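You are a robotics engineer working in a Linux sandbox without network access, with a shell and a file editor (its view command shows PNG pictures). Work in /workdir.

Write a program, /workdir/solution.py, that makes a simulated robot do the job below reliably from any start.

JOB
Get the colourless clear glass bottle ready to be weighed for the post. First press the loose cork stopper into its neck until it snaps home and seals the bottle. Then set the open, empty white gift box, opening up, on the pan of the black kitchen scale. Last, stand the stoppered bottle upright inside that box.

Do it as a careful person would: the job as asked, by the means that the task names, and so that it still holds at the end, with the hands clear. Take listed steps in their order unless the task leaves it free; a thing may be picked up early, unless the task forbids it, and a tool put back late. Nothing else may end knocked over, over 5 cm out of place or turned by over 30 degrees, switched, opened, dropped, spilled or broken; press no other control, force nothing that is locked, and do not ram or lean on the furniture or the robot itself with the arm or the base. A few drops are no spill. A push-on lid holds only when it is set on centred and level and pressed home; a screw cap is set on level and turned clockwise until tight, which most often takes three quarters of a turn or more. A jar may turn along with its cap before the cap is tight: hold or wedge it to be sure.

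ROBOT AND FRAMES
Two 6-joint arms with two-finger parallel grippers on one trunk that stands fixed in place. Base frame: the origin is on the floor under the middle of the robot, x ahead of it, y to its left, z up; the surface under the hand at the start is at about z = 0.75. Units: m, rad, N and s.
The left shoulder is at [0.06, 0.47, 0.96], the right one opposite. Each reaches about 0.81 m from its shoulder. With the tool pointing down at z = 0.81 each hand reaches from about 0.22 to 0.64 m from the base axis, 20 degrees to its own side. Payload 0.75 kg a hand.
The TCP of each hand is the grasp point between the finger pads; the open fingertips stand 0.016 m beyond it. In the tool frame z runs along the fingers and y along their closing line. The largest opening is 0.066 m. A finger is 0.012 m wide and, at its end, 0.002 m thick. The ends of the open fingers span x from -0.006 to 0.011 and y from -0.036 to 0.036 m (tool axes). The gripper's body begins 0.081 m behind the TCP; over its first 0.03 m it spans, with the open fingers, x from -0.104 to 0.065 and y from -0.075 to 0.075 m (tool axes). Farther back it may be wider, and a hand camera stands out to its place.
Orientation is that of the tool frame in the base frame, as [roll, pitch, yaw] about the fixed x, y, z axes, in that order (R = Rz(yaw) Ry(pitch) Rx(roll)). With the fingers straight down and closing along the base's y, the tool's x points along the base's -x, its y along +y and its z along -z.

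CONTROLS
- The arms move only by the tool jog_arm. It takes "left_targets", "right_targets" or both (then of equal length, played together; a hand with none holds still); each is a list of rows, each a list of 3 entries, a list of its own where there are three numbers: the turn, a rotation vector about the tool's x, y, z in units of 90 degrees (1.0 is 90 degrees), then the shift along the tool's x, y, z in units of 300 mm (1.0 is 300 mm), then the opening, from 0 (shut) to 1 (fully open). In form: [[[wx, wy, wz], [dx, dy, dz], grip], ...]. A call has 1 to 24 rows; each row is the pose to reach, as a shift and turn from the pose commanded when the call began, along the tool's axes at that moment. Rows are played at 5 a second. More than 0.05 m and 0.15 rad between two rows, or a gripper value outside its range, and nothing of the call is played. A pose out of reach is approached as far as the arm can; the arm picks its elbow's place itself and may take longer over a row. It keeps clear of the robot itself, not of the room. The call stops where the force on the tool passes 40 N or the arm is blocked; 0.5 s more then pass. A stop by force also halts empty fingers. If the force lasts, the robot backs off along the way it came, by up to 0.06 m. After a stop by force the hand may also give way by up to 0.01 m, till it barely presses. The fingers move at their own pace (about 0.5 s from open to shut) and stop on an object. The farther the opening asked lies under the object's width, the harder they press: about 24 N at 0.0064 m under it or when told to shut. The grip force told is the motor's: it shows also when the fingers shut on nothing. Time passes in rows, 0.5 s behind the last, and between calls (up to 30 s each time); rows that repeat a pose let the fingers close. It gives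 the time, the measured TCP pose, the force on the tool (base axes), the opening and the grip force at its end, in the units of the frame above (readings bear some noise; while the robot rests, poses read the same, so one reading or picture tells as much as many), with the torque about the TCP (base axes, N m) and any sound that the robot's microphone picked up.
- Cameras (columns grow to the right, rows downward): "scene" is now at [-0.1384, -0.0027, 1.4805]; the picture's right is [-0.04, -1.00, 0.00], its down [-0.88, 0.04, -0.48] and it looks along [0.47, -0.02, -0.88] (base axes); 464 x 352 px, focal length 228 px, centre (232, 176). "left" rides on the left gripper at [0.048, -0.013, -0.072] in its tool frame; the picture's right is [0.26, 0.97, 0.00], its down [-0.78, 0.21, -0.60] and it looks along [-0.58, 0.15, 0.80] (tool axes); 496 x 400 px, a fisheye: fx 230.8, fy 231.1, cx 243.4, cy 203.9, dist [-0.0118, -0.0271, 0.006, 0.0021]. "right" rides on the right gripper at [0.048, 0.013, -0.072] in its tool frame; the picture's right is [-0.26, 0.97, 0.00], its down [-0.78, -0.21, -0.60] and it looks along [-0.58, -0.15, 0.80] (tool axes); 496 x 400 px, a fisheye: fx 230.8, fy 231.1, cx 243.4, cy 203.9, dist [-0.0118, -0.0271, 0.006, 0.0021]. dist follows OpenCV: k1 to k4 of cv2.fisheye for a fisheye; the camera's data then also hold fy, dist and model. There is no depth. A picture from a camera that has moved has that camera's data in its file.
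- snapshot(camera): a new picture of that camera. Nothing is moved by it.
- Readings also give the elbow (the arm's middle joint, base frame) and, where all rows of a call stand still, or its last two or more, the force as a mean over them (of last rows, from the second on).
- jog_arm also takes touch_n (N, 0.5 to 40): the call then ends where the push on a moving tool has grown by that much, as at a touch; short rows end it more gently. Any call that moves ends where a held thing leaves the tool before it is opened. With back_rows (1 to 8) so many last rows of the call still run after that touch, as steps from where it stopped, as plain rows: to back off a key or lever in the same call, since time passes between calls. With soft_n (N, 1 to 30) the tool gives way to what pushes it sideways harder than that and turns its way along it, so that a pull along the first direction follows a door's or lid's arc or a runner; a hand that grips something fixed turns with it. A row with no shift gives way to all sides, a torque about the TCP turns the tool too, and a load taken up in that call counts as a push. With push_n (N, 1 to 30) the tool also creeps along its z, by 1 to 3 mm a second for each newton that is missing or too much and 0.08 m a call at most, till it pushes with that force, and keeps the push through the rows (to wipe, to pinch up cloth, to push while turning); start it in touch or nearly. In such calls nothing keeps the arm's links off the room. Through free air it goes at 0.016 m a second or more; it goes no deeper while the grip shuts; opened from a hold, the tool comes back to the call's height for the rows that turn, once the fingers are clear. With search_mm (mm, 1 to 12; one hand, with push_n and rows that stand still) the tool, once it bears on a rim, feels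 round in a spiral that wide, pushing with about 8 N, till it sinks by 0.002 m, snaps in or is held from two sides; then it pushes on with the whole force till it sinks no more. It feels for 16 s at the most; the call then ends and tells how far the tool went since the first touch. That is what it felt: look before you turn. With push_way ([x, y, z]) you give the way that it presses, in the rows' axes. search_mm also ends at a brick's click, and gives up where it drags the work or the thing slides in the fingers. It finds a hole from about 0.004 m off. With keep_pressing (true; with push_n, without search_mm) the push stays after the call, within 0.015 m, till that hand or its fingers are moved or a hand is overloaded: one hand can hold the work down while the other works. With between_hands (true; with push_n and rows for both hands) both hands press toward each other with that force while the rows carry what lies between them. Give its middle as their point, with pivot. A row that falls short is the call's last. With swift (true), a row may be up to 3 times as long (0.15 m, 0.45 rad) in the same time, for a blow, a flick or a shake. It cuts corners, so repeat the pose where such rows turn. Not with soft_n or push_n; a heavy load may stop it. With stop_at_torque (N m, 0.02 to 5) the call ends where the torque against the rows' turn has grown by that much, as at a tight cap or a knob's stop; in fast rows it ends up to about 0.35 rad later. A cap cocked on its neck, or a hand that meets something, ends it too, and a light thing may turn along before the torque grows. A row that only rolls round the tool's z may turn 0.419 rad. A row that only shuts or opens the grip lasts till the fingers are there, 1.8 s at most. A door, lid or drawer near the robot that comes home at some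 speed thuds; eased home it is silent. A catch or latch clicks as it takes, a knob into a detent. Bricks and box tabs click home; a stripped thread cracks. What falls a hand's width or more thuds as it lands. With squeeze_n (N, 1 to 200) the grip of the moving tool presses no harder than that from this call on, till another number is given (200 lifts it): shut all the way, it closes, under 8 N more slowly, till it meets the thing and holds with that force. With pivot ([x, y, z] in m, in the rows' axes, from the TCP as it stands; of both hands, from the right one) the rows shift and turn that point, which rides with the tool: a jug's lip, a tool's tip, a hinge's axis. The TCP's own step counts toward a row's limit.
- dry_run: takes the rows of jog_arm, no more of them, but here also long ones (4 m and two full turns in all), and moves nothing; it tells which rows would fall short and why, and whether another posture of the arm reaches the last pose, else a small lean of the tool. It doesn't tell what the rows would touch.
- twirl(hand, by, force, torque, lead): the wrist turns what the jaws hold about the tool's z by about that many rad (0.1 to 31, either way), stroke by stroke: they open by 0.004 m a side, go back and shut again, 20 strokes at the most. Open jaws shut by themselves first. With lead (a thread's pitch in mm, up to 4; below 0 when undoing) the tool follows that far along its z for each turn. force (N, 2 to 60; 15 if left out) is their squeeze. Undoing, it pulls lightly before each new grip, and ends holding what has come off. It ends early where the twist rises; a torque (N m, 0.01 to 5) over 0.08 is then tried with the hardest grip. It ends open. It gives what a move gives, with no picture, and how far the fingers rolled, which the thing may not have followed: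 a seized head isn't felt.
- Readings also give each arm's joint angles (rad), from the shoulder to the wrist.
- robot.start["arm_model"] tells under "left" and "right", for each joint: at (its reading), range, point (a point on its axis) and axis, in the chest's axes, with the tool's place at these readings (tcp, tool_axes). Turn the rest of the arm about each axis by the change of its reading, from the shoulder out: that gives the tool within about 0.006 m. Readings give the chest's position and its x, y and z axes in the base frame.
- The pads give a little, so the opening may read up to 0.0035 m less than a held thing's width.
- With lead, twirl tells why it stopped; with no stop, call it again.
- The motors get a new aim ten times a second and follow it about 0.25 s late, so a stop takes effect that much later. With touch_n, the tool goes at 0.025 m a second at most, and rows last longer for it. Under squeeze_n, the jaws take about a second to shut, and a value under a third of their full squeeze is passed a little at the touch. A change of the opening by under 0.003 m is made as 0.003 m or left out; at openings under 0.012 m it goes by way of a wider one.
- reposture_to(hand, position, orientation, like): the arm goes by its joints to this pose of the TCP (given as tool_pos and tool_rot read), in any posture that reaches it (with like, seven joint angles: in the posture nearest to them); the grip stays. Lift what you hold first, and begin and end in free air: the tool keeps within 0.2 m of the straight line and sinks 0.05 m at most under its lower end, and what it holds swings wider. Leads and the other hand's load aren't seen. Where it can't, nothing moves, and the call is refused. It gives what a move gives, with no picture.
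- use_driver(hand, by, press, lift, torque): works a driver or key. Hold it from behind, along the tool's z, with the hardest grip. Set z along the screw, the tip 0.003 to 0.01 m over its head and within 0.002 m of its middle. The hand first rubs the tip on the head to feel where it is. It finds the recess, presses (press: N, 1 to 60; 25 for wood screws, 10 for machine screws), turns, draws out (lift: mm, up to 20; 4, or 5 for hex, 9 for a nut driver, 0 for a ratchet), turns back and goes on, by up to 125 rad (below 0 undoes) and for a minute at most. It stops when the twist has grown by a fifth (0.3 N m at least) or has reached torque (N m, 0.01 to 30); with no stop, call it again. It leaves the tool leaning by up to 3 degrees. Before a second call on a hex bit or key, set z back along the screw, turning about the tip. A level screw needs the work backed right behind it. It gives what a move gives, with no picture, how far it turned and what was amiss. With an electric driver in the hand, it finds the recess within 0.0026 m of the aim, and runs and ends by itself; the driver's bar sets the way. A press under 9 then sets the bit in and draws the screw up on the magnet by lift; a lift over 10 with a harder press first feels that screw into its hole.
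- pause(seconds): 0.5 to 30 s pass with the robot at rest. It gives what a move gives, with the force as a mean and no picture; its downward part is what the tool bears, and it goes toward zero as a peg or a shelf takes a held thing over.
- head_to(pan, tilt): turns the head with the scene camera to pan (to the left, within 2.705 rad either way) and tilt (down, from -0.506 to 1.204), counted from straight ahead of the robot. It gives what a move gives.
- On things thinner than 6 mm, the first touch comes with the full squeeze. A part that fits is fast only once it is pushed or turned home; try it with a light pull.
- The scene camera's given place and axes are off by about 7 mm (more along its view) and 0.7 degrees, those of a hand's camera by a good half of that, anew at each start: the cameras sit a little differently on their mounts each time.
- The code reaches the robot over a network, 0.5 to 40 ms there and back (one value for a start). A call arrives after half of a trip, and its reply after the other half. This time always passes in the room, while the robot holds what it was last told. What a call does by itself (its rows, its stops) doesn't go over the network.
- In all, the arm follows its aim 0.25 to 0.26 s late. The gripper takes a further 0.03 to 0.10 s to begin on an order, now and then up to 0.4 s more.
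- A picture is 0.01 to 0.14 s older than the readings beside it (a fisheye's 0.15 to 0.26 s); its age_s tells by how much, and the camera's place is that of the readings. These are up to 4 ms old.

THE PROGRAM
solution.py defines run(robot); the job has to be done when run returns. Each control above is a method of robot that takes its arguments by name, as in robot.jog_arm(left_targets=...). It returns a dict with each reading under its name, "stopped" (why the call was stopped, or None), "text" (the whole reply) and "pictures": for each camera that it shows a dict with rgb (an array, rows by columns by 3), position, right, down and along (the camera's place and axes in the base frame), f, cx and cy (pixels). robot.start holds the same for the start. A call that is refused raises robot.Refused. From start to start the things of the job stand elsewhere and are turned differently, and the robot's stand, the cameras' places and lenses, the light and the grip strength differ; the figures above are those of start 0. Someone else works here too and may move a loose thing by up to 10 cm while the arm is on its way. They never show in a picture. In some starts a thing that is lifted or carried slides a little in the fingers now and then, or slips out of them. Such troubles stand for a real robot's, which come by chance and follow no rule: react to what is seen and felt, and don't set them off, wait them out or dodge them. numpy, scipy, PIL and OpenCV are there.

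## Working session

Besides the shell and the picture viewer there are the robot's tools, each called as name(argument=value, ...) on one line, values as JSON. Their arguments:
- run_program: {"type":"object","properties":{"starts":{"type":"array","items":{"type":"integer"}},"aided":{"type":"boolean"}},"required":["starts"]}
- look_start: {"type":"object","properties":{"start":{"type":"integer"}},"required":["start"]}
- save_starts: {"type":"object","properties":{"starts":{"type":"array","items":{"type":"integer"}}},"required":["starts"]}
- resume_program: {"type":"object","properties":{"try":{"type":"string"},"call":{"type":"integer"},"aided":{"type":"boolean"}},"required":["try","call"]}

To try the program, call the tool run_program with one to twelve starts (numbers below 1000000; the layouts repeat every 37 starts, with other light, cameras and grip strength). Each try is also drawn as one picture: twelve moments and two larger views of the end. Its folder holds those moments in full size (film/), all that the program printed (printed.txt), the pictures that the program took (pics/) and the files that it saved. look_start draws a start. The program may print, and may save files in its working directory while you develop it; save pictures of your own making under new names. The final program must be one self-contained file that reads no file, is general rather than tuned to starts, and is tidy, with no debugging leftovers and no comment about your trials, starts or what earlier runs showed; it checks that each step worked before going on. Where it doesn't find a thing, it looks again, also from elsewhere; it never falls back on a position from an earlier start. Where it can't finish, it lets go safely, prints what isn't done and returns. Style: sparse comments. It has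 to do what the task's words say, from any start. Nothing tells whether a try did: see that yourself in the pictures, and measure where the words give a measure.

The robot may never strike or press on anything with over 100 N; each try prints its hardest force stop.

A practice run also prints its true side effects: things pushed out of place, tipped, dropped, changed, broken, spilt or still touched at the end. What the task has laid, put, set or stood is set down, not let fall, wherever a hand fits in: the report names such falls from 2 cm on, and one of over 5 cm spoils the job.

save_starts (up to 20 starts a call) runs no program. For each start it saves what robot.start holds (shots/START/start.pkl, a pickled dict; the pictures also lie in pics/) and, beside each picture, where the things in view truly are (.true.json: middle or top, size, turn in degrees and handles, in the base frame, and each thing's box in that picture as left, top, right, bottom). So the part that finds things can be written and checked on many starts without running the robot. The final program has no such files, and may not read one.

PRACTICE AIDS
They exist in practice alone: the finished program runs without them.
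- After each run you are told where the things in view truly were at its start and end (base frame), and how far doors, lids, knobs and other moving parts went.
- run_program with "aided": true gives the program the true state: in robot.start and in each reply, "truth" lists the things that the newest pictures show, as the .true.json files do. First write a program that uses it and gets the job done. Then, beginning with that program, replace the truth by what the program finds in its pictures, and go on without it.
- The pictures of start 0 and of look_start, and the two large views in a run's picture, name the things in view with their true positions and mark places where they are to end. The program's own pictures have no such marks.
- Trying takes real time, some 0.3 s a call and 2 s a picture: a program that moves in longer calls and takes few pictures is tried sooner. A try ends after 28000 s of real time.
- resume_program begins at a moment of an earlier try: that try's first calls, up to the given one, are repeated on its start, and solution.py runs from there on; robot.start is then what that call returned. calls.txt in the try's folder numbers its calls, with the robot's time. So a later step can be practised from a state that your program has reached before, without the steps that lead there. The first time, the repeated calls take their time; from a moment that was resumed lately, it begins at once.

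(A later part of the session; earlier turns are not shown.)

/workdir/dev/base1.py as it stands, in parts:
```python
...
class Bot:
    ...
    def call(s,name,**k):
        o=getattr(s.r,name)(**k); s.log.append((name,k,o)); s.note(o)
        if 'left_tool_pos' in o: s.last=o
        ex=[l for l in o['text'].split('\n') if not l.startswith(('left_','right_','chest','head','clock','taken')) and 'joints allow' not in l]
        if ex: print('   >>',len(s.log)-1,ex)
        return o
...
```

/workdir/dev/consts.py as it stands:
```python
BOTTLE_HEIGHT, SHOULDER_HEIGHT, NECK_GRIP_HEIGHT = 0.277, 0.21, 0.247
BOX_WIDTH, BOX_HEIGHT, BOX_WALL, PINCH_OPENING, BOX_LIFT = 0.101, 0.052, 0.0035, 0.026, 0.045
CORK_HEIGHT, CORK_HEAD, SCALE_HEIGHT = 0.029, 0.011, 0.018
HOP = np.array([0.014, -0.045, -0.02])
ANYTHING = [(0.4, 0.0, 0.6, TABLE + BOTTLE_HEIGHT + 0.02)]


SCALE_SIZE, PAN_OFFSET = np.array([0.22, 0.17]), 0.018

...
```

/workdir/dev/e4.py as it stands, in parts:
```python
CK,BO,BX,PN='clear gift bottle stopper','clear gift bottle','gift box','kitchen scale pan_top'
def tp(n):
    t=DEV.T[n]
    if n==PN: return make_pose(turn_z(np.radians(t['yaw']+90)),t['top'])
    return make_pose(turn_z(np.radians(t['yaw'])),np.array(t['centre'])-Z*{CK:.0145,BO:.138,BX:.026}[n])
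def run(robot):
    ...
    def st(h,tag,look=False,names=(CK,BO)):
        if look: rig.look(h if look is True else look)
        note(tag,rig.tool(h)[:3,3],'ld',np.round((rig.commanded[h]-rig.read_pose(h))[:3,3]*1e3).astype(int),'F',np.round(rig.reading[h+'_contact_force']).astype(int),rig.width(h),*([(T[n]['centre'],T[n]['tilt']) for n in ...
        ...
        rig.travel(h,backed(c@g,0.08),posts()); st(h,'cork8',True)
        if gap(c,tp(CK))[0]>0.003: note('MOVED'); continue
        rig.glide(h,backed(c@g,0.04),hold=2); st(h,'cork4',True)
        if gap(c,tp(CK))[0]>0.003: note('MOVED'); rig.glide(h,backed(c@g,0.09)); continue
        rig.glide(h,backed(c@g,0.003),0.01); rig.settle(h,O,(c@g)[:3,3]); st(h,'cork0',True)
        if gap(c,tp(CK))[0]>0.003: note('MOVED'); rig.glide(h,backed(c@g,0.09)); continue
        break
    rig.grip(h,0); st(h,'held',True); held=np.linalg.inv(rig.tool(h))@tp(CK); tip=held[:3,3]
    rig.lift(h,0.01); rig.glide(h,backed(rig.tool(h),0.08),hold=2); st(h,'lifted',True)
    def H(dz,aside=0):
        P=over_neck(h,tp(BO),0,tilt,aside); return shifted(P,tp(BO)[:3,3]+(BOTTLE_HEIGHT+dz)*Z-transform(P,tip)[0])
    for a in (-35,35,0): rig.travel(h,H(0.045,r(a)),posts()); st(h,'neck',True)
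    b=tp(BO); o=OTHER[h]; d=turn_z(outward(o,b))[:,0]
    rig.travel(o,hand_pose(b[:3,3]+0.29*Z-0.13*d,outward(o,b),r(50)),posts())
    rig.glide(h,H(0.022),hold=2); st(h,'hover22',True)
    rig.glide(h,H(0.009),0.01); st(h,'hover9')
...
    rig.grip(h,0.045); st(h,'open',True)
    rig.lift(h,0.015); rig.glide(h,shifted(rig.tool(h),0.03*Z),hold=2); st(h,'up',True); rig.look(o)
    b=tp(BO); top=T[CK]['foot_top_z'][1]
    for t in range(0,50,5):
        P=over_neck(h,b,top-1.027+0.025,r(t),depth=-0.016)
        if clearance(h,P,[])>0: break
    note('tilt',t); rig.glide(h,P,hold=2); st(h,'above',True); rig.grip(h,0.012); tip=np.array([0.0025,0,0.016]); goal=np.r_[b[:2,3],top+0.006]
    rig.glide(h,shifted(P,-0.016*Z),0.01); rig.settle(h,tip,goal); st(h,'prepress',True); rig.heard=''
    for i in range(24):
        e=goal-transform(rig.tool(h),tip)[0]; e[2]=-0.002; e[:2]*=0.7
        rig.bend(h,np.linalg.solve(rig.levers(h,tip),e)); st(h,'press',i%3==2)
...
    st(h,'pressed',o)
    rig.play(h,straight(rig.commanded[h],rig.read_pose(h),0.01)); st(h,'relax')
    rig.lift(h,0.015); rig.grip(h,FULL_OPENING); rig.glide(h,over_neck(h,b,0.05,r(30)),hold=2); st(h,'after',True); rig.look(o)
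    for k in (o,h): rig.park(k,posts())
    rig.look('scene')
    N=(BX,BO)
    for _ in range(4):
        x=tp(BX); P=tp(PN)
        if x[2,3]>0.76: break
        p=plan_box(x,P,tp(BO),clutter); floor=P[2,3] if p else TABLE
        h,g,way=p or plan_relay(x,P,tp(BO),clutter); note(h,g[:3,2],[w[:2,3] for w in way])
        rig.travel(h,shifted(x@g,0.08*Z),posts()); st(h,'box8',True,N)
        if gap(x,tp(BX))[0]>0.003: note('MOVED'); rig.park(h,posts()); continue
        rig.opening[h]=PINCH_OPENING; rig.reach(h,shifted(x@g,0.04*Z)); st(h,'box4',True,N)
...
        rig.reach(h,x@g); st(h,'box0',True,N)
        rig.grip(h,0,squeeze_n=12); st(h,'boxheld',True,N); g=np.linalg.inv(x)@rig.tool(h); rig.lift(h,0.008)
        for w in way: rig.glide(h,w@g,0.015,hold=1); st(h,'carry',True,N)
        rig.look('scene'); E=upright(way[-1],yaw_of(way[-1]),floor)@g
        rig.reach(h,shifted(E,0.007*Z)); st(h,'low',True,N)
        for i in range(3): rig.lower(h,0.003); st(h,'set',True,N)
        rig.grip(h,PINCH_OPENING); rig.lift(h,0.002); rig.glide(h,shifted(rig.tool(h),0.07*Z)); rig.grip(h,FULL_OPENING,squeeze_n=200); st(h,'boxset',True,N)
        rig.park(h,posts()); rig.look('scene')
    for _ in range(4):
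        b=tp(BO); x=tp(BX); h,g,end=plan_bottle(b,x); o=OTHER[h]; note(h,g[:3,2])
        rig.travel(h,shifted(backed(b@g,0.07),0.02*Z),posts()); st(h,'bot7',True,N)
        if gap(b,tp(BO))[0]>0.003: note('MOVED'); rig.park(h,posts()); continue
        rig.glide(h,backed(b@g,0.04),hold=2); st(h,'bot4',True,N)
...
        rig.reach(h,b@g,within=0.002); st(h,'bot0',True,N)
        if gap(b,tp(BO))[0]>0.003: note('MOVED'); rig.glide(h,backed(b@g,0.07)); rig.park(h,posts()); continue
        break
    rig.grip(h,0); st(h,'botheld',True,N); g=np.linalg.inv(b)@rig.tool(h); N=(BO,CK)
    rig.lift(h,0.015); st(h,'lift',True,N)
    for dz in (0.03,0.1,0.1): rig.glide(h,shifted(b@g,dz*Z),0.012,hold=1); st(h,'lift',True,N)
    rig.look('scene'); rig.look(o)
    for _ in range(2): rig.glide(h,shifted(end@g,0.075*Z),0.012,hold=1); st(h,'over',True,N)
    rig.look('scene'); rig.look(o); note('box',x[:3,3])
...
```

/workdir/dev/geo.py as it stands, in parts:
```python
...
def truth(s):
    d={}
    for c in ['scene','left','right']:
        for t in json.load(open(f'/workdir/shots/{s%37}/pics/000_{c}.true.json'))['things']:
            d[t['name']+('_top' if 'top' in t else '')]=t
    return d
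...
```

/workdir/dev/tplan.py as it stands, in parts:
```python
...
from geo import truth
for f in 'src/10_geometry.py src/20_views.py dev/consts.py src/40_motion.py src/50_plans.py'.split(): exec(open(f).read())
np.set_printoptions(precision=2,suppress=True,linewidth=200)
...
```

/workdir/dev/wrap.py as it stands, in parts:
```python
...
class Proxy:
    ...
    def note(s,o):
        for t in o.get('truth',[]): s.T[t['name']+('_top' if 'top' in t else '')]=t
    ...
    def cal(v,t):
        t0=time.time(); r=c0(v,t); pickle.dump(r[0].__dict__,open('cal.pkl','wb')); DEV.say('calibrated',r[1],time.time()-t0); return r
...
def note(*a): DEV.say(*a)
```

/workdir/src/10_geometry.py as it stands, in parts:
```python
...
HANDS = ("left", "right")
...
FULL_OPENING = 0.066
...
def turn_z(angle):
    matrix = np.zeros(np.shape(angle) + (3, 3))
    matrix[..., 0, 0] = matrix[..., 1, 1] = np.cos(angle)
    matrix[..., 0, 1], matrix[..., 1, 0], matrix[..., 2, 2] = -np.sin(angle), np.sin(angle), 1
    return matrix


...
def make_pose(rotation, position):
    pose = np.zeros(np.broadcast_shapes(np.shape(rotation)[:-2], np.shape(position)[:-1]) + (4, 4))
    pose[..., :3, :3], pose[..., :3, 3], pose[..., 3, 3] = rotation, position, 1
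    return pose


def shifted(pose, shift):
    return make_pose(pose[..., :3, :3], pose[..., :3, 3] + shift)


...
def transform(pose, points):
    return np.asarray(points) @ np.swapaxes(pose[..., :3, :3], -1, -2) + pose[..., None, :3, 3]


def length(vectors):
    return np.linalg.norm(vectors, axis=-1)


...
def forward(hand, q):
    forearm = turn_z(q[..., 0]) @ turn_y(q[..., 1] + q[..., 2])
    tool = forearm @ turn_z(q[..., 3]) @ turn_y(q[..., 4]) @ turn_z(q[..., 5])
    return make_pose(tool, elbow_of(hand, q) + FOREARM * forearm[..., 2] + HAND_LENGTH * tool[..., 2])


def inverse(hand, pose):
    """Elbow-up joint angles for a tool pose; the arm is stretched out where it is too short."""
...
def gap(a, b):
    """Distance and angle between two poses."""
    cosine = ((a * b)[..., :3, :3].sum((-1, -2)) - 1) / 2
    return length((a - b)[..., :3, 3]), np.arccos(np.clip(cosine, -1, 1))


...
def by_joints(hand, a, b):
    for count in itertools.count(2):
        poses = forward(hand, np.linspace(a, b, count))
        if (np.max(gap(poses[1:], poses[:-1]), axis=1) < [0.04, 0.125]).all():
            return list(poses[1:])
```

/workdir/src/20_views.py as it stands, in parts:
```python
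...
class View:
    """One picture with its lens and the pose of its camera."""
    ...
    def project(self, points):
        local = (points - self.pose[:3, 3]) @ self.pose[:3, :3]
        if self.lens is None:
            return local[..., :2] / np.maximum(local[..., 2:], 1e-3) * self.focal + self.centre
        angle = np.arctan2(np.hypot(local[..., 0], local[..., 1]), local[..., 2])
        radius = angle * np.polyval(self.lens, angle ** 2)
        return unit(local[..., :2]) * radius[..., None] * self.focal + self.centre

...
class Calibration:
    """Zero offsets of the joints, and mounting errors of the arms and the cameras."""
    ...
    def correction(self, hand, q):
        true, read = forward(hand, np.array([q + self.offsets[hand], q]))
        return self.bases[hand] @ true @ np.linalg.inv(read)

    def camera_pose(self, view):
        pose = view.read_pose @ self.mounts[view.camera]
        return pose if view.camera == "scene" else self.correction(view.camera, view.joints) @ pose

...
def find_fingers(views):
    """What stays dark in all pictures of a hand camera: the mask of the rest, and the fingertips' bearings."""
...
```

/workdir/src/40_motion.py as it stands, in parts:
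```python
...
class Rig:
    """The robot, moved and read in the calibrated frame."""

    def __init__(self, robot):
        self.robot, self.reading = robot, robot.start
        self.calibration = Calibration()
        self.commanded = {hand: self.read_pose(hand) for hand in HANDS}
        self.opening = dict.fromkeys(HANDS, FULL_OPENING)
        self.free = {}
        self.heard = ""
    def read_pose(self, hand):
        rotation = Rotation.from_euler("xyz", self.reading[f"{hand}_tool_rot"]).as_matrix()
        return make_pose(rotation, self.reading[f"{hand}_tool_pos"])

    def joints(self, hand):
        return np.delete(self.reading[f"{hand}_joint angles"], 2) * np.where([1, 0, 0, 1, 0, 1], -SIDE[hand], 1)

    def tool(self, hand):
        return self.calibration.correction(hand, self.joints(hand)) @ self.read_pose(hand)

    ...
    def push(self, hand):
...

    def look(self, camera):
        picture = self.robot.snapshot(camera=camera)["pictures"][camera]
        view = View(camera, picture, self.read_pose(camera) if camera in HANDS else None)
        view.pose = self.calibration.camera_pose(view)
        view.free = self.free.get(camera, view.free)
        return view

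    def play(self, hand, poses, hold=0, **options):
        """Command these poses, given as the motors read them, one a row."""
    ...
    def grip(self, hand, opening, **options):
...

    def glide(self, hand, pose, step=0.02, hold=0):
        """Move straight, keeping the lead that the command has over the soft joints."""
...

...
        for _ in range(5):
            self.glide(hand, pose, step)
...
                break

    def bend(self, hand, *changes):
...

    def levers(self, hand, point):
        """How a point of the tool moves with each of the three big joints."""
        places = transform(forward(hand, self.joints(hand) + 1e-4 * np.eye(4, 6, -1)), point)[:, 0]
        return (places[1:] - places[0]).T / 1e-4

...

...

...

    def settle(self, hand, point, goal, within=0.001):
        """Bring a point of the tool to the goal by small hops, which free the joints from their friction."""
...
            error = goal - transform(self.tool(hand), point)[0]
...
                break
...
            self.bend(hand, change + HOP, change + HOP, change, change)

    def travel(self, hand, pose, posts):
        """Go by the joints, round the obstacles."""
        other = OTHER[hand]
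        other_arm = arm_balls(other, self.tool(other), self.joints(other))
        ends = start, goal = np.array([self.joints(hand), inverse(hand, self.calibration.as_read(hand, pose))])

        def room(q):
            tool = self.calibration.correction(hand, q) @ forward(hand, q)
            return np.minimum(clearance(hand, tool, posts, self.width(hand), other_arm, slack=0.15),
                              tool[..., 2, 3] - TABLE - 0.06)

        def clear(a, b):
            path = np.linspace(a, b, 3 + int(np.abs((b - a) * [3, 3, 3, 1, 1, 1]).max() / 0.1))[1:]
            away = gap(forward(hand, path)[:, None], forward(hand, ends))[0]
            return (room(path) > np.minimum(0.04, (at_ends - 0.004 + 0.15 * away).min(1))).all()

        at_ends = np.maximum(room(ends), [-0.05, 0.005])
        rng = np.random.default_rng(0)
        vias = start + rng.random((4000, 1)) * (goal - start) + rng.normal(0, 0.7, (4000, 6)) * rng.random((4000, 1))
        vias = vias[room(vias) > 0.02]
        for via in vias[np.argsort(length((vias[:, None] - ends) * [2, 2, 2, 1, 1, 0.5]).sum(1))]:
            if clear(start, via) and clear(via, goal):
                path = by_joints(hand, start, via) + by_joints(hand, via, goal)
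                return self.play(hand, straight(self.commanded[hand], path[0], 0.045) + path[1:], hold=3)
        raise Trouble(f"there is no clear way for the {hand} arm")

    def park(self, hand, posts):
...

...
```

```bash
cd /workdir
python3 - <<'E'
s=open('src/40_motion.py').read()
a=s.index('    def bend('); b=s.index('    def travel(')
s=s[:a]+'''    def reach(self, hand, pose, step=0.012, within=0.003):
        for _ in range(5):
            self.glide(hand, pose, step)
            if gap(self.tool(hand), pose)[0] < within:
                break

    def bend(self, hand, *changes):
        """Change the command of the three big joints."""
        rows = inverse(hand, self.commanded[hand]) + np.pad(changes, ((1, 0), (0, 3)))
        self.play(hand, [pose for a, b in zip(rows, rows[1:]) for pose in by_joints(hand, a, b)])

    def levers(self, hand, point):
        """How a point of the tool moves with each of the three big joints."""
        places = transform(forward(hand, self.joints(hand) + 1e-4 * np.eye(4, 6, -1)), point)[:, 0]
        return (places[1:] - places[0]).T / 1e-4

    def lower(self, hand, drop, play=0.0):
        """Move by the shoulder alone, so that friction keeps the other joints where they are."""
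        angle = play - drop / self.levers(hand, np.zeros(3))[2, 1]
        self.bend(hand, *np.linspace(0, [0, angle, 0], 2 + int(abs(angle) / 0.015))[1:])

    def lift(self, hand, rise):
        self.lower(hand, -rise, -SHOULDER_PLAY)

    def miss(self, hand, point, goal):
        """How far beside the goal `lower` would take a point of the tool, and its height over the goal."""
        offset, way = transform(self.tool(hand), point)[0] - goal, self.levers(hand, point)[:, 1]
        return length(offset - way * offset[2] / way[2]), offset[2]

    def settle(self, hand, point, goal, within=0.001):
        """Bring a point of the tool to the goal by small hops, which free the joints from their friction."""
        for count in range(14):
            error = goal - transform(self.tool(hand), point)[0]
            if count and self.miss(hand, point, goal)[0] < within * (1 + count / 14) and abs(error[2]) < 0.0015:
                break
            change = np.linalg.solve(self.levers(hand, point), error * (0.6 if length(error) < 0.003 else 0.9))
            self.bend(hand, change + HOP, change + HOP, change, change)

'''+s[b:]
open('src/40_motion.py','w').write(s)
s=open('dev/e4.py').read()
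s=s.replace("rig.nod(h,0.025); rig.glide(h,backed","rig.lift(h,0.01); rig.glide(h,backed").replace("rig.nod(h,0.03)","rig.lift(h,0.015)").replace("rig.nod(h,0.02)","rig.lift(h,0.008)").replace("rig.nod(h,0.014)","rig.lift(h,0.002)").replace("rig.nod(h,-0.003)","rig.lower(h,0.003)")
s=s.replace("if rig.push(h)>34 or 'click' in rig.heard: break","if 'snap' in rig.heard: break")
a=s.index("    L=rig.levers(h,tip)[:,1]"); b=s.index("    rig.grip(h,0.045)")
s=s[:a]+'''    L=rig.levers(h,tip)[:,1]; neck=tp(BO)[:3,3]+BOTTLE_HEIGHT*Z
    for k in range(5):
        rig.look(h); tip=transform(np.linalg.inv(rig.tool(h)),tp(CK)[:3,3])[0]
        rig.settle(h,tip,neck+0.004*L/L[2],0.0006); st(h,'hover',True)
        if k==0: rig.look(o)
        for i in range(3): rig.lower(h,0.003); st(h,'down',True)
        if rig.miss(h,tip,neck)[1]<-0.002: break
        note('MISS'); rig.lift(h,0.005); rig.lower(h,-0.004,SHOULDER_PLAY)
    rig.lower(h,0.005); st(h,'down',True); rig.look(o)
'''+s[b:]
s=s.replace("rig.glide(h,shifted(x@g,0.04*Z)); rig.settle(h,O,(x@g)[:3,3]+0.04*Z,0.002); st(h,'box4',True,N)","rig.reach(h,shifted(x@g,0.04*Z)); st(h,'box4',True,N)\n        if gap(x,tp(BX))[0]>0.003: note('MOVED'); rig.opening[h]=FULL_OPENING; rig.glide(h,shifted(x@g,0.1*Z)); rig.park(h,posts()); continue")
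s=s.replace("rig.glide(h,x@g,0.01); rig.settle(h,O,(x@g)[:3,3],0.002)","rig.reach(h,x@g)")
s=s.replace("rig.glide(h,shifted(E,0.012*Z),0.01); rig.settle(h,O,E[:3,3]+0.008*Z,0.002)","rig.reach(h,shifted(E,0.007*Z))")
s=s.replace("rig.glide(h,b@g,0.01); rig.settle(h,O,(b@g)[:3,3],0.0015)","if gap(b,tp(BO))[0]>0.003: note('MOVED'); rig.glide(h,shifted(rig.tool(h),0.06*Z)); rig.park(h,posts()); continue\n        rig.reach(h,b@g,within=0.002)")
open('dev/e4.py','w').write(s)
E
echo 'SHOULDER_PLAY = 0.03

' >> dev/consts.py
cat src/10_geometry.py src/20_views.py dev/consts.py src/40_motion.py src/50_plans.py dev/e4.py dev/wrap.py > solution.py; python3 -c "exec(open('solution.py').read())"; grep -c "rig.nod" solution.py
```

```text
0
```

run_program(starts=[1,8,33,35], aided=true)

```text
start 1: the program ran to its end; ended at 230 s after 202 calls; force stops 0; side effects: none; picture: runs/008_start1/film.png
truly, at the start (base frame, m): clear gift bottle middle [0.344, 0.121, 0.888], turned -26.0 degrees; gift box middle [0.42, 0.01, 0.776], turned -90.0 degrees; kitchen scale pan top [0.318, -0.13, 0.768], turned -90.0 degrees; gift box top [0.42, 0.01, 0.754], turned -90.0 degrees; clear gift bottle stopper middle [0.27, 0.17, 0.764], turned -90.0 degrees; kitchen scale middle [0.3, -0.13, 0.759], turned -90.0 degrees; kitchen scale tare button middle [0.214, -0.185, 0.769], slid to -0.0 (shut 0.0, open 0.002); dial middle [0.56, 0.205, 0.798], turned to 0.0 degrees (shut 0.0, open 355.0)
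truly, at the end (base frame, m): clear gift bottle middle [0.314, -0.128, 0.91], turned 2.0 degrees; gift box middle [0.317, -0.13, 0.794], turned -90.0 degrees; kitchen scale pan top [0.318, -0.13, 0.768], turned -90.0 degrees; gift box top [0.317, -0.13, 0.772], turned -90.0 degrees; clear gift bottle stopper middle [0.314, -0.128, 1.047], turned -15.0 degrees; sponge middle [0.55, 0.35, 0.766]; silver rhinestone strip middle [0.502, -0.37, 0.751], its own corners [[0.396, -0.333, 0.751], [0.392, -0.348, 0.751], [0.611, -0.399, 0.751], [0.615, -0.384, 0.751]], 100% lying open; dial middle [0.56, 0.205, 0.798], turned to 0.0 degrees (shut 0.0, open 355.0); kitchen timer middle [0.56, 0.205, 0.767], turned -80.0 degrees; gold bottle middle [0.648, -0.272, 0.782], turned -90.0 degrees; kitchen scale tare button middle [0.214, -0.185, 0.769], slid to -0.0 (shut 0.0, open 0.002); kitchen scale middle [0.3, -0.13, 0.759], turned -90.0 degrees
truly, parts that move: kitchen scale tare button slides from 0 (shut) to 2 (open) mm: -0 at the start, -0 to -0 on the way, -0 at the end; dial turns from 0 (shut) to 355 (open) degrees: 0 at the start, 0 to 0 on the way, 0 at the end

start 8: the program ran to its end; ended at 304 s after 291 calls; force stops 0; side effects: none; picture: runs/008_start8/film.png
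truly, at the start (base frame, m): clear gift bottle middle [0.372, 0.073, 0.888], turned -99.0 degrees; gift box middle [0.491, 0.072, 0.776], turned 90.0 degrees; kitchen scale pan top [0.418, -0.13, 0.768], turned -90.0 degrees; clear gift bottle stopper middle [0.37, 0.17, 0.764], turned -90.0 degrees; kitchen scale tare button middle [0.314, -0.185, 0.769], slid to -0.0 (shut 0.0, open 0.002); kitchen scale middle [0.4, -0.13, 0.759], turned -90.0 degrees
truly, at the end (base frame, m): clear gift bottle middle [0.403, -0.125, 0.91], turned -98.0 degrees; gift box middle [0.407, -0.125, 0.794], turned 178.0 degrees; kitchen scale pan top [0.418, -0.13, 0.768], turned -90.0 degrees; gift box top [0.407, -0.125, 0.772], turned 178.0 degrees; clear gift bottle stopper middle [0.403, -0.125, 1.047], turned -44.0 degrees; kitchen scale tare button middle [0.314, -0.185, 0.769], slid to -0.0 (shut 0.0, open 0.002); silver rhinestone strip middle [0.602, -0.37, 0.751], its own corners [[0.496, -0.333, 0.751], [0.492, -0.348, 0.751], [0.711, -0.399, 0.751], [0.715, -0.384, 0.751]], 100% lying open; kitchen scale middle [0.4, -0.13, 0.759], turned -90.0 degrees; sponge middle [0.65, 0.35, 0.766]; dial middle [0.66, 0.205, 0.798], turned to 0.0 degrees (shut 0.0, open 355.0)
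truly, parts that move: kitchen scale tare button slides from 0 (shut) to 2 (open) mm: -0 at the start, -0 to -0 on the way, -0 at the end; dial turns from 0 (shut) to 355 (open) degrees: 0 at the start, 0 to 0 on the way, 0 at the end

start 33: the program ran to its end; ended at 219 s after 193 calls; force stops 0; side effects: none; picture: runs/008_start33/film.png
truly, at the start (base frame, m): clear gift bottle middle [0.379, 0.057, 0.888], turned 103.0 degrees; gift box middle [0.589, -0.073, 0.776], turned -109.0 degrees; kitchen scale pan top [0.38, -0.14, 0.768], turned -135.0 degrees; gift box top [0.589, -0.073, 0.754], turned -109.0 degrees; kitchen scale tare button middle [0.268, -0.105, 0.769], slid to -0.0 (shut 0.0, open 0.002); kitchen scale middle [0.368, -0.127, 0.759], turned -135.0 degrees
truly, at the end (base frame, m): clear gift bottle middle [0.379, -0.146, 0.91], turned 135.0 degrees; gift box middle [0.381, -0.141, 0.794], turned -135.0 degrees; clear gift bottle stopper middle [0.379, -0.146, 1.047], turned -117.0 degrees; gold bottle middle [0.514, -0.474, 0.782], turned -135.0 degrees; silver rhinestone strip middle [0.341, -0.44, 0.751], its own corners [[0.292, -0.339, 0.751], [0.279, -0.347, 0.751], [0.398, -0.537, 0.751], [0.411, -0.53, 0.751]], 100% lying open; kitchen scale middle [0.368, -0.127, 0.759], turned -135.0 degrees
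truly, parts that move: kitchen scale tare button slides from 0 (shut) to 2 (open) mm: -0 at the start, -0 to -0 on the way, -0 at the end; dial turns from 0 (shut) to 355 (open) degrees: 0 at the start, 0 to 0 on the way, 0 at the end

start 35: the program ran to its end; ended at 214 s after 197 calls; force stops 0; side effects: none; picture: runs/008_start35/film.png
truly, at the start (base frame, m): clear gift bottle middle [0.256, 0.067, 0.888], turned -36.0 degrees; gift box middle [0.53, 0.141, 0.776], turned -162.0 degrees; kitchen scale pan top [0.418, -0.13, 0.768], turned -90.0 degrees; gift box top [0.53, 0.141, 0.754], turned -162.0 degrees; clear gift bottle stopper middle [0.37, 0.17, 0.764], turned -90.0 degrees; kitchen scale tare button middle [0.314, -0.185, 0.769], slid to -0.0 (shut 0.0, open 0.002); kitchen scale middle [0.4, -0.13, 0.759], turned -90.0 degrees
truly, at the end (base frame, m): clear gift bottle middle [0.417, -0.128, 0.91], turned -72.0 degrees; gift box middle [0.417, -0.127, 0.794], turned -164.0 degrees; kitchen scale pan top [0.418, -0.13, 0.768], turned -90.0 degrees; gift box top [0.417, -0.127, 0.772], turned -164.0 degrees; clear gift bottle stopper middle [0.417, -0.128, 1.047], turned -109.0 degrees; kitchen scale tare button middle [0.314, -0.185, 0.769], slid to -0.0 (shut 0.0, open 0.002); silver rhinestone strip middle [0.602, -0.37, 0.751], its own corners [[0.496, -0.333, 0.751], [0.492, -0.348, 0.751], [0.711, -0.399, 0.751], [0.715, -0.384, 0.751]], 100% lying open; kitchen scale middle [0.4, -0.13, 0.759], turned -90.0 degrees; sponge middle [0.65, 0.35, 0.766]; dial middle [0.66, 0.205, 0.798], turned to 0.0 degrees (shut 0.0, open 355.0)
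truly, parts that move: kitchen scale tare button slides from 0 (shut) to 2 (open) mm: -0 at the start, -0 to -0 on the way, -0 at the end; dial turns from 0 (shut) to 355 (open) degrees: 0 at the start, 0 to 0 on the way, 0 at the end
```

```bash
cd /workdir; for s in 1 8 33 35; do echo $s $(grep -E "MISS|MOVED|>>" runs/008_start$s/dev.txt | cut -c1-60); done; sed 's/, /,/g' runs/008_start8/dev.txt | grep -E "hover |down|MISS" | awk '{print $1,$2,$3,$5,$9,$10}' | head -24; sed 's/, /,/g' runs/008_start8/dev.txt | tail -38 | awk '{print $1,$2,$3,$5,$8,$9}'
```

```text
1 [107] >> ['heard: snap'] None
8 [76] MISS [117] >> ['heard: snap'] None [170] MOVED
33 [99] >> ['heard: snap'] None
35 [102] >> ['heard: snap'] None
[69] hover [0.372,0.0768,1.063] [-3,-1,-8] ([0.372,0.074,1.047],1) ([0.372,0.073,0.888],0)
[72] down [0.372,0.0766,1.0603] [-3,-1,-8] ([0.371,0.074,1.044],1) ([0.372,0.073,0.888],0)
[74] down [0.3715,0.0764,1.0575] [-2,-1,-8] ([0.371,0.074,1.041],1) ([0.372,0.073,0.888],0)
[76] down [0.3715,0.0762,1.0575] [-1,-1,-11] ([0.371,0.074,1.041],1) ([0.372,0.073,0.889],0)
[76] MISS    
[84] hover [0.3721,0.0766,1.0627] [0,-1,-7] ([0.372,0.074,1.046],1) ([0.372,0.073,0.889],0)
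[86] down [0.3722,0.0762,1.0596] [0,-1,-7] ([0.372,0.073,1.043],0) ([0.372,0.073,0.889],0)
[88] down [0.3726,0.0758,1.0564] [0,-1,-6] ([0.372,0.073,1.04],1) ([0.372,0.073,0.888],0)
[90] down [0.3727,0.0751,1.0535] [0,-1,-6] ([0.372,0.073,1.037],1) ([0.372,0.073,0.889],0)
[92] down [0.3732,0.0746,1.0487] [0,-1,-7] ([0.373,0.072,1.033],1) ([0.372,0.073,0.889],0)
[197] set [0.5381,0.0896,0.796] [-4,13,-24] 0.0026 ([0.513,0.045,0.777],1)
[199] set [0.5379,0.0894,0.7935] [-5,13,-24] 0.0029 ([0.513,0.044,0.776],0)
[201] set [0.5376,0.0902,0.7928] [-5,13,-27] 0.0026 ([0.513,0.045,0.777],1)
[206] boxset [0.5337,0.1013,0.8402] [4,-1,16] 0.0656 ([0.511,0.046,0.776],0)
[208] right [-0.0,-0.766,-0.6428] 0.418,-0.13  
[210] box8 [0.5535,0.0255,0.8736] [2,1,-4] 0.0659 ([0.511,0.046,0.776],0)
[212] box4 [0.5572,0.0271,0.8311] [0,0,-5] 0.0259 ([0.511,0.046,0.776],0)
[218] box0 [0.5568,0.0275,0.7935] [-4,-9,-24] 0.0262 ([0.512,0.047,0.776],0)
[220] boxheld [0.5553,0.0297,0.7939] [-3,-11,-25] 0.0035 ([0.512,0.045,0.776],0)
[223] carry [0.5532,0.0237,0.8149] [6,1,27] 0.0026 ([0.511,0.044,0.796],1)
[225] carry [0.5553,0.0256,0.8323] [6,5,34] 0.0026 ([0.513,0.047,0.814],0)
[227] carry [0.4677,-0.119,0.8577] [3,-2,16] 0.0026 ([0.419,-0.118,0.839],4)
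[231] low [0.4634,-0.1253,0.8179] [0,-2,-7] 0.0026 ([0.415,-0.125,0.799],1)
[233] set [0.4636,-0.1255,0.8156] [-1,-3,-8] 0.0026 ([0.415,-0.125,0.796],1)
[235] set [0.4629,-0.1257,0.8136] [-1,-3,-9] 0.0026 ([0.414,-0.125,0.795],1)
[237] set [0.4623,-0.1256,0.8128] [-1,-3,-11] 0.0026 ([0.414,-0.126,0.794],0)
[242] boxset [0.4605,-0.1265,0.8734] [5,0,16] 0.0656 ([0.407,-0.125,0.794],0)
[244] right [-0.7157,0.273,-0.6428]   
[246] bot7 [0.3456,0.026,1.0645] [2,5,-3] 0.0656 ([0.407,-0.125,0.794],0)
[248] bot4 [0.3586,0.0509,1.0204] [3,4,-1] 0.0656 ([0.407,-0.125,0.794],0)
[250] bot0 [0.3739,0.0777,0.9972] [3,4,-2] 0.0656 ([0.407,-0.125,0.794],0)
[252] botheld [0.3753,0.0781,0.9973] [2,3,-2] 0.0298 ([0.407,-0.125,0.794],0)
[254] lift [0.3751,0.0781,0.9974] [0,1,32] 0.0298 ([0.373,0.073,0.889],1)
[256] lift [0.3759,0.0792,1.0205] [0,0,38] 0.0298 ([0.374,0.073,0.912],1)
[258] lift [0.3766,0.0817,1.103] [-1,-4,33] 0.0294 ([0.374,0.077,0.994],1)
[260] lift [0.3752,0.0793,1.0984] [-1,-5,32] 0.0294 ([0.373,0.074,0.99],1)
[264] over [0.4133,-0.1235,1.1083] [-5,-2,17] 0.0294 ([0.41,-0.127,0.999],3)
[266] over [0.408,-0.1209,1.0982] [-3,0,13] 0.0294 ([0.405,-0.127,0.989],1)
[268] box [0.407,-0.125,0.768]   
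[270] low [0.4065,-0.1223,1.0767] [0,2,0] 0.0294 ([0.406,-0.127,0.967],1)
[272] low [0.409,-0.1195,1.0479] [1,2,-4] 0.0294 ([0.406,-0.125,0.939],1)
[274] low [0.4095,-0.1185,1.03] [2,1,-3] 0.0294 ([0.406,-0.125,0.92],1)
[276] set [0.4101,-0.1194,1.0262] [1,2,-3] 0.0294 ([0.406,-0.126,0.917],1)
[278] set [0.4106,-0.1188,1.0243] [1,2,-4] 0.0294 ([0.407,-0.126,0.915],1)
[280] set [0.4104,-0.1185,1.0201] [2,2,-2] 0.0294 ([0.406,-0.126,0.911],1)
[282] set [0.4106,-0.1182,1.0201] [2,2,-5] 0.0294 ([0.406,-0.125,0.911],1)
[284] open [0.4105,-0.1182,1.019] [2,2,-4] 0.0659 ([0.403,-0.125,0.91],0)
[287] back [0.3882,-0.1715,1.0769] [-3,-2,6] 0.0659 ([0.403,-0.125,0.91],0)
```

```bash
cd /workdir
cat > dev/data.py <<'E'
import pickle,re,glob,sys,time,os
for _f in 'src/10_geometry.py src/20_views.py dev/consts.py src/30_things.py src/40_motion.py src/50_plans.py'.split():
    if os.path.exists('/workdir/'+_f): exec(compile(open('/workdir/'+_f).read(),_f,'exec'))
np.set_printoptions(precision=1,suppress=True,linewidth=200)
NAMES={'cork':'clear gift bottle stopper','bottle':'clear gift bottle','box':'gift box','pan':'kitchen scale pan_top'}
def tpose(T,k):
    t=T.get(NAMES[k])
    if t is None: return None
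    if k=='pan': return make_pose(turn_z(np.radians(t['yaw']+90)),t['top'])
    return make_pose(turn_z(np.radians(t.get('yaw',0))),np.array(t['centre'])-Z*{'cork':.0144,'bottle':.1384,'box':.026}[k])
def load(run):
    "views of a run; each has .n (call), .tag, .T (truth so far), .width"
    L=pickle.load(open(f'/workdir/runs/{run}/log.pkl','rb')); cal=Calibration(); cal.__dict__=pickle.load(open(f'/workdir/runs/{run}/cal.pkl','rb'))
    tags={}
    for l in open(f'/workdir/runs/{run}/dev.txt'):
        m=re.match(r'\[(\d+)\] (\w+)',l)
        if m: tags.setdefault(int(m[1]),m[2])
    T={}; V=[]; last=None; tag='survey'
    for i,(n,k,o) in enumerate(L):
        for t in o.get('truth',[]): T[t['name']+('_top' if 'top' in t else '')]=t
        if 'left_tool_pos' in o: last=o
        if i in tags and tags[i]!='calibrated': tag=tags[i]
        if n=='snapshot':
            c=k['camera']; tool=None if c=='scene' else make_pose(Rotation.from_euler('xyz',last[c+'_tool_rot']).as_matrix(),last[c+'_tool_pos'])
            v=View(c,o['pictures'][c],tool); v.pose=cal.camera_pose(v); v.n=i; v.tag=tag; v.T=dict(T); v.run=run; v.reading=last
            if tool is not None: v.hand=cal.correction(c,v.joints)@tool
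            V.append(v)
    for h in HANDS:
        free,_=find_fingers([v for v in V[:15] if v.camera==h])
        for v in V:
            if v.camera==h: v.free=free
    return V
RUNS=[os.path.basename(os.path.dirname(f)) for f in sorted(glob.glob('/workdir/runs/*/cal.pkl'))]
def crop(v,point,half,size=300,marks=(),img=None,label=None):
    c=v.project(np.asarray(point)); s=size/(2*half); M=np.array([[s,0,size/2-.5-s*c[0]],[0,s,size/2-.5-s*c[1]]])
    im=cv2.warpAffine(np.ascontiguousarray((v.rgb if img is None else img)[...,::-1]),M,(size,size),flags=cv2.INTER_CUBIC)
    for P,col in marks:
        for u in v.project(np.reshape(P,(-1,3))): cv2.circle(im,tuple(np.round((M@[*u,1])*8).astype(int).clip(-9999,9999).tolist()),8,col,-1,cv2.LINE_AA,3)
    cv2.putText(im,label or f'{v.run[9:]} {v.n} {v.tag}',(2,12),0,0.4,(0,255,255)); return im
def sheet(ims,cols,name='/workdir/v/m.png'):
    ims=list(ims)
    while len(ims)%cols: ims.append(ims[0]*0)
    cv2.imwrite(name,np.vstack([np.hstack(ims[i:i+cols]) for i in range(0,len(ims),cols)]))
E
cat > /tmp/t.py <<'E'
exec(open('dev/data.py').read())
A=[];B=[];C=[]
for r in ['006_start2','006_start12','008_start1','008_start8','008_start35']:
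    V=load(r); a=[v for v in V if v.tag=='hover22'][-1]; b=[v for v in V if v.camera=='right' and v.tag in('hover','err')][0]; n=tpose(a.T,'bottle')[:3,3]+.277*Z
    A.append(crop(a,n+.015*Z,75)); B.append(crop(b,n+.002*Z,42)); C.append(crop([v for v in V if v.tag=='neck'][0],n-.005*Z,42))
sheet(A+B+C,5)
E
python3 /tmp/t.py
```

```text
(no output)
```

View /workdir/v/m.png

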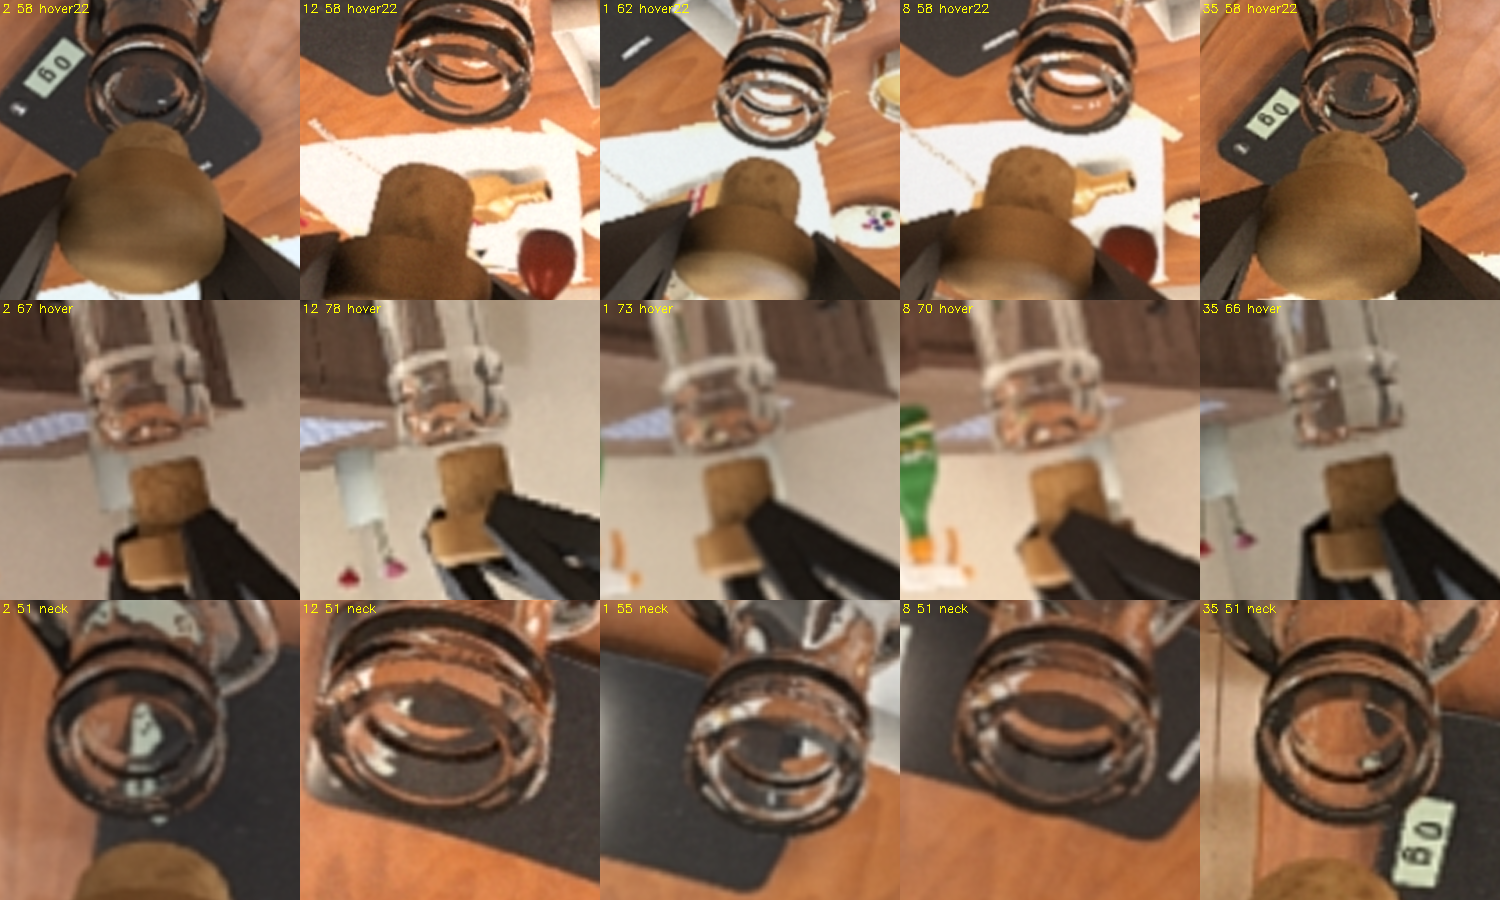

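```bash
cd /workdir; cat > /tmp/t.py <<'E'
exec(open('dev/data.py').read())
import warnings; warnings.simplefilter('ignore')
X,Y=np.meshgrid(np.arange(.78,.14,-.002),np.arange(.42,-.33,-.002),indexing='ij')
def lay(v,z):
    u=v.project(np.dstack([X,Y,0*X+z])).astype(np.float32); im=v.rgb.astype(np.float32); im[cv2.erode(v.free,np.ones((5,5),np.uint8))==0]=np.nan
    return cv2.remap(im,u,None,cv2.INTER_LINEAR,borderValue=(np.nan,)*3)
out=[]
for r in ['006_start12','008_start33','008_start35']:
    V=load(r)[:15]
    for z in (.752,.779,.802,.9):
        S=np.array([lay(v,z) for v in V]); out.append(np.nan_to_num(np.nanmedian(S,0))[...,::-1].astype(np.uint8))
    print([np.nanmedian(lay(v,.75)[100:280],(0,1)).astype(int).tolist() for v in V[::2]])
sheet(out,4)
E
python3 /tmp/t.py
```

```text
[[199, 122, 76], [174, 101, 60], [189, 111, 68], [197, 120, 73], [178, 114, 76], [166, 105, 70], [169, 106, 68], [175, 111, 73]]
[[185, 121, 79], [192, 133, 91], [183, 117, 78], [159, 101, 68], [167, 111, 75], [165, 111, 74], [172, 113, 73], [160, 106, 73]]
[[190, 118, 70], [176, 106, 62], [183, 111, 66], [179, 111, 65], [152, 94, 61], [163, 104, 69], [129, 80, 51], [121, 73, 45]]
```

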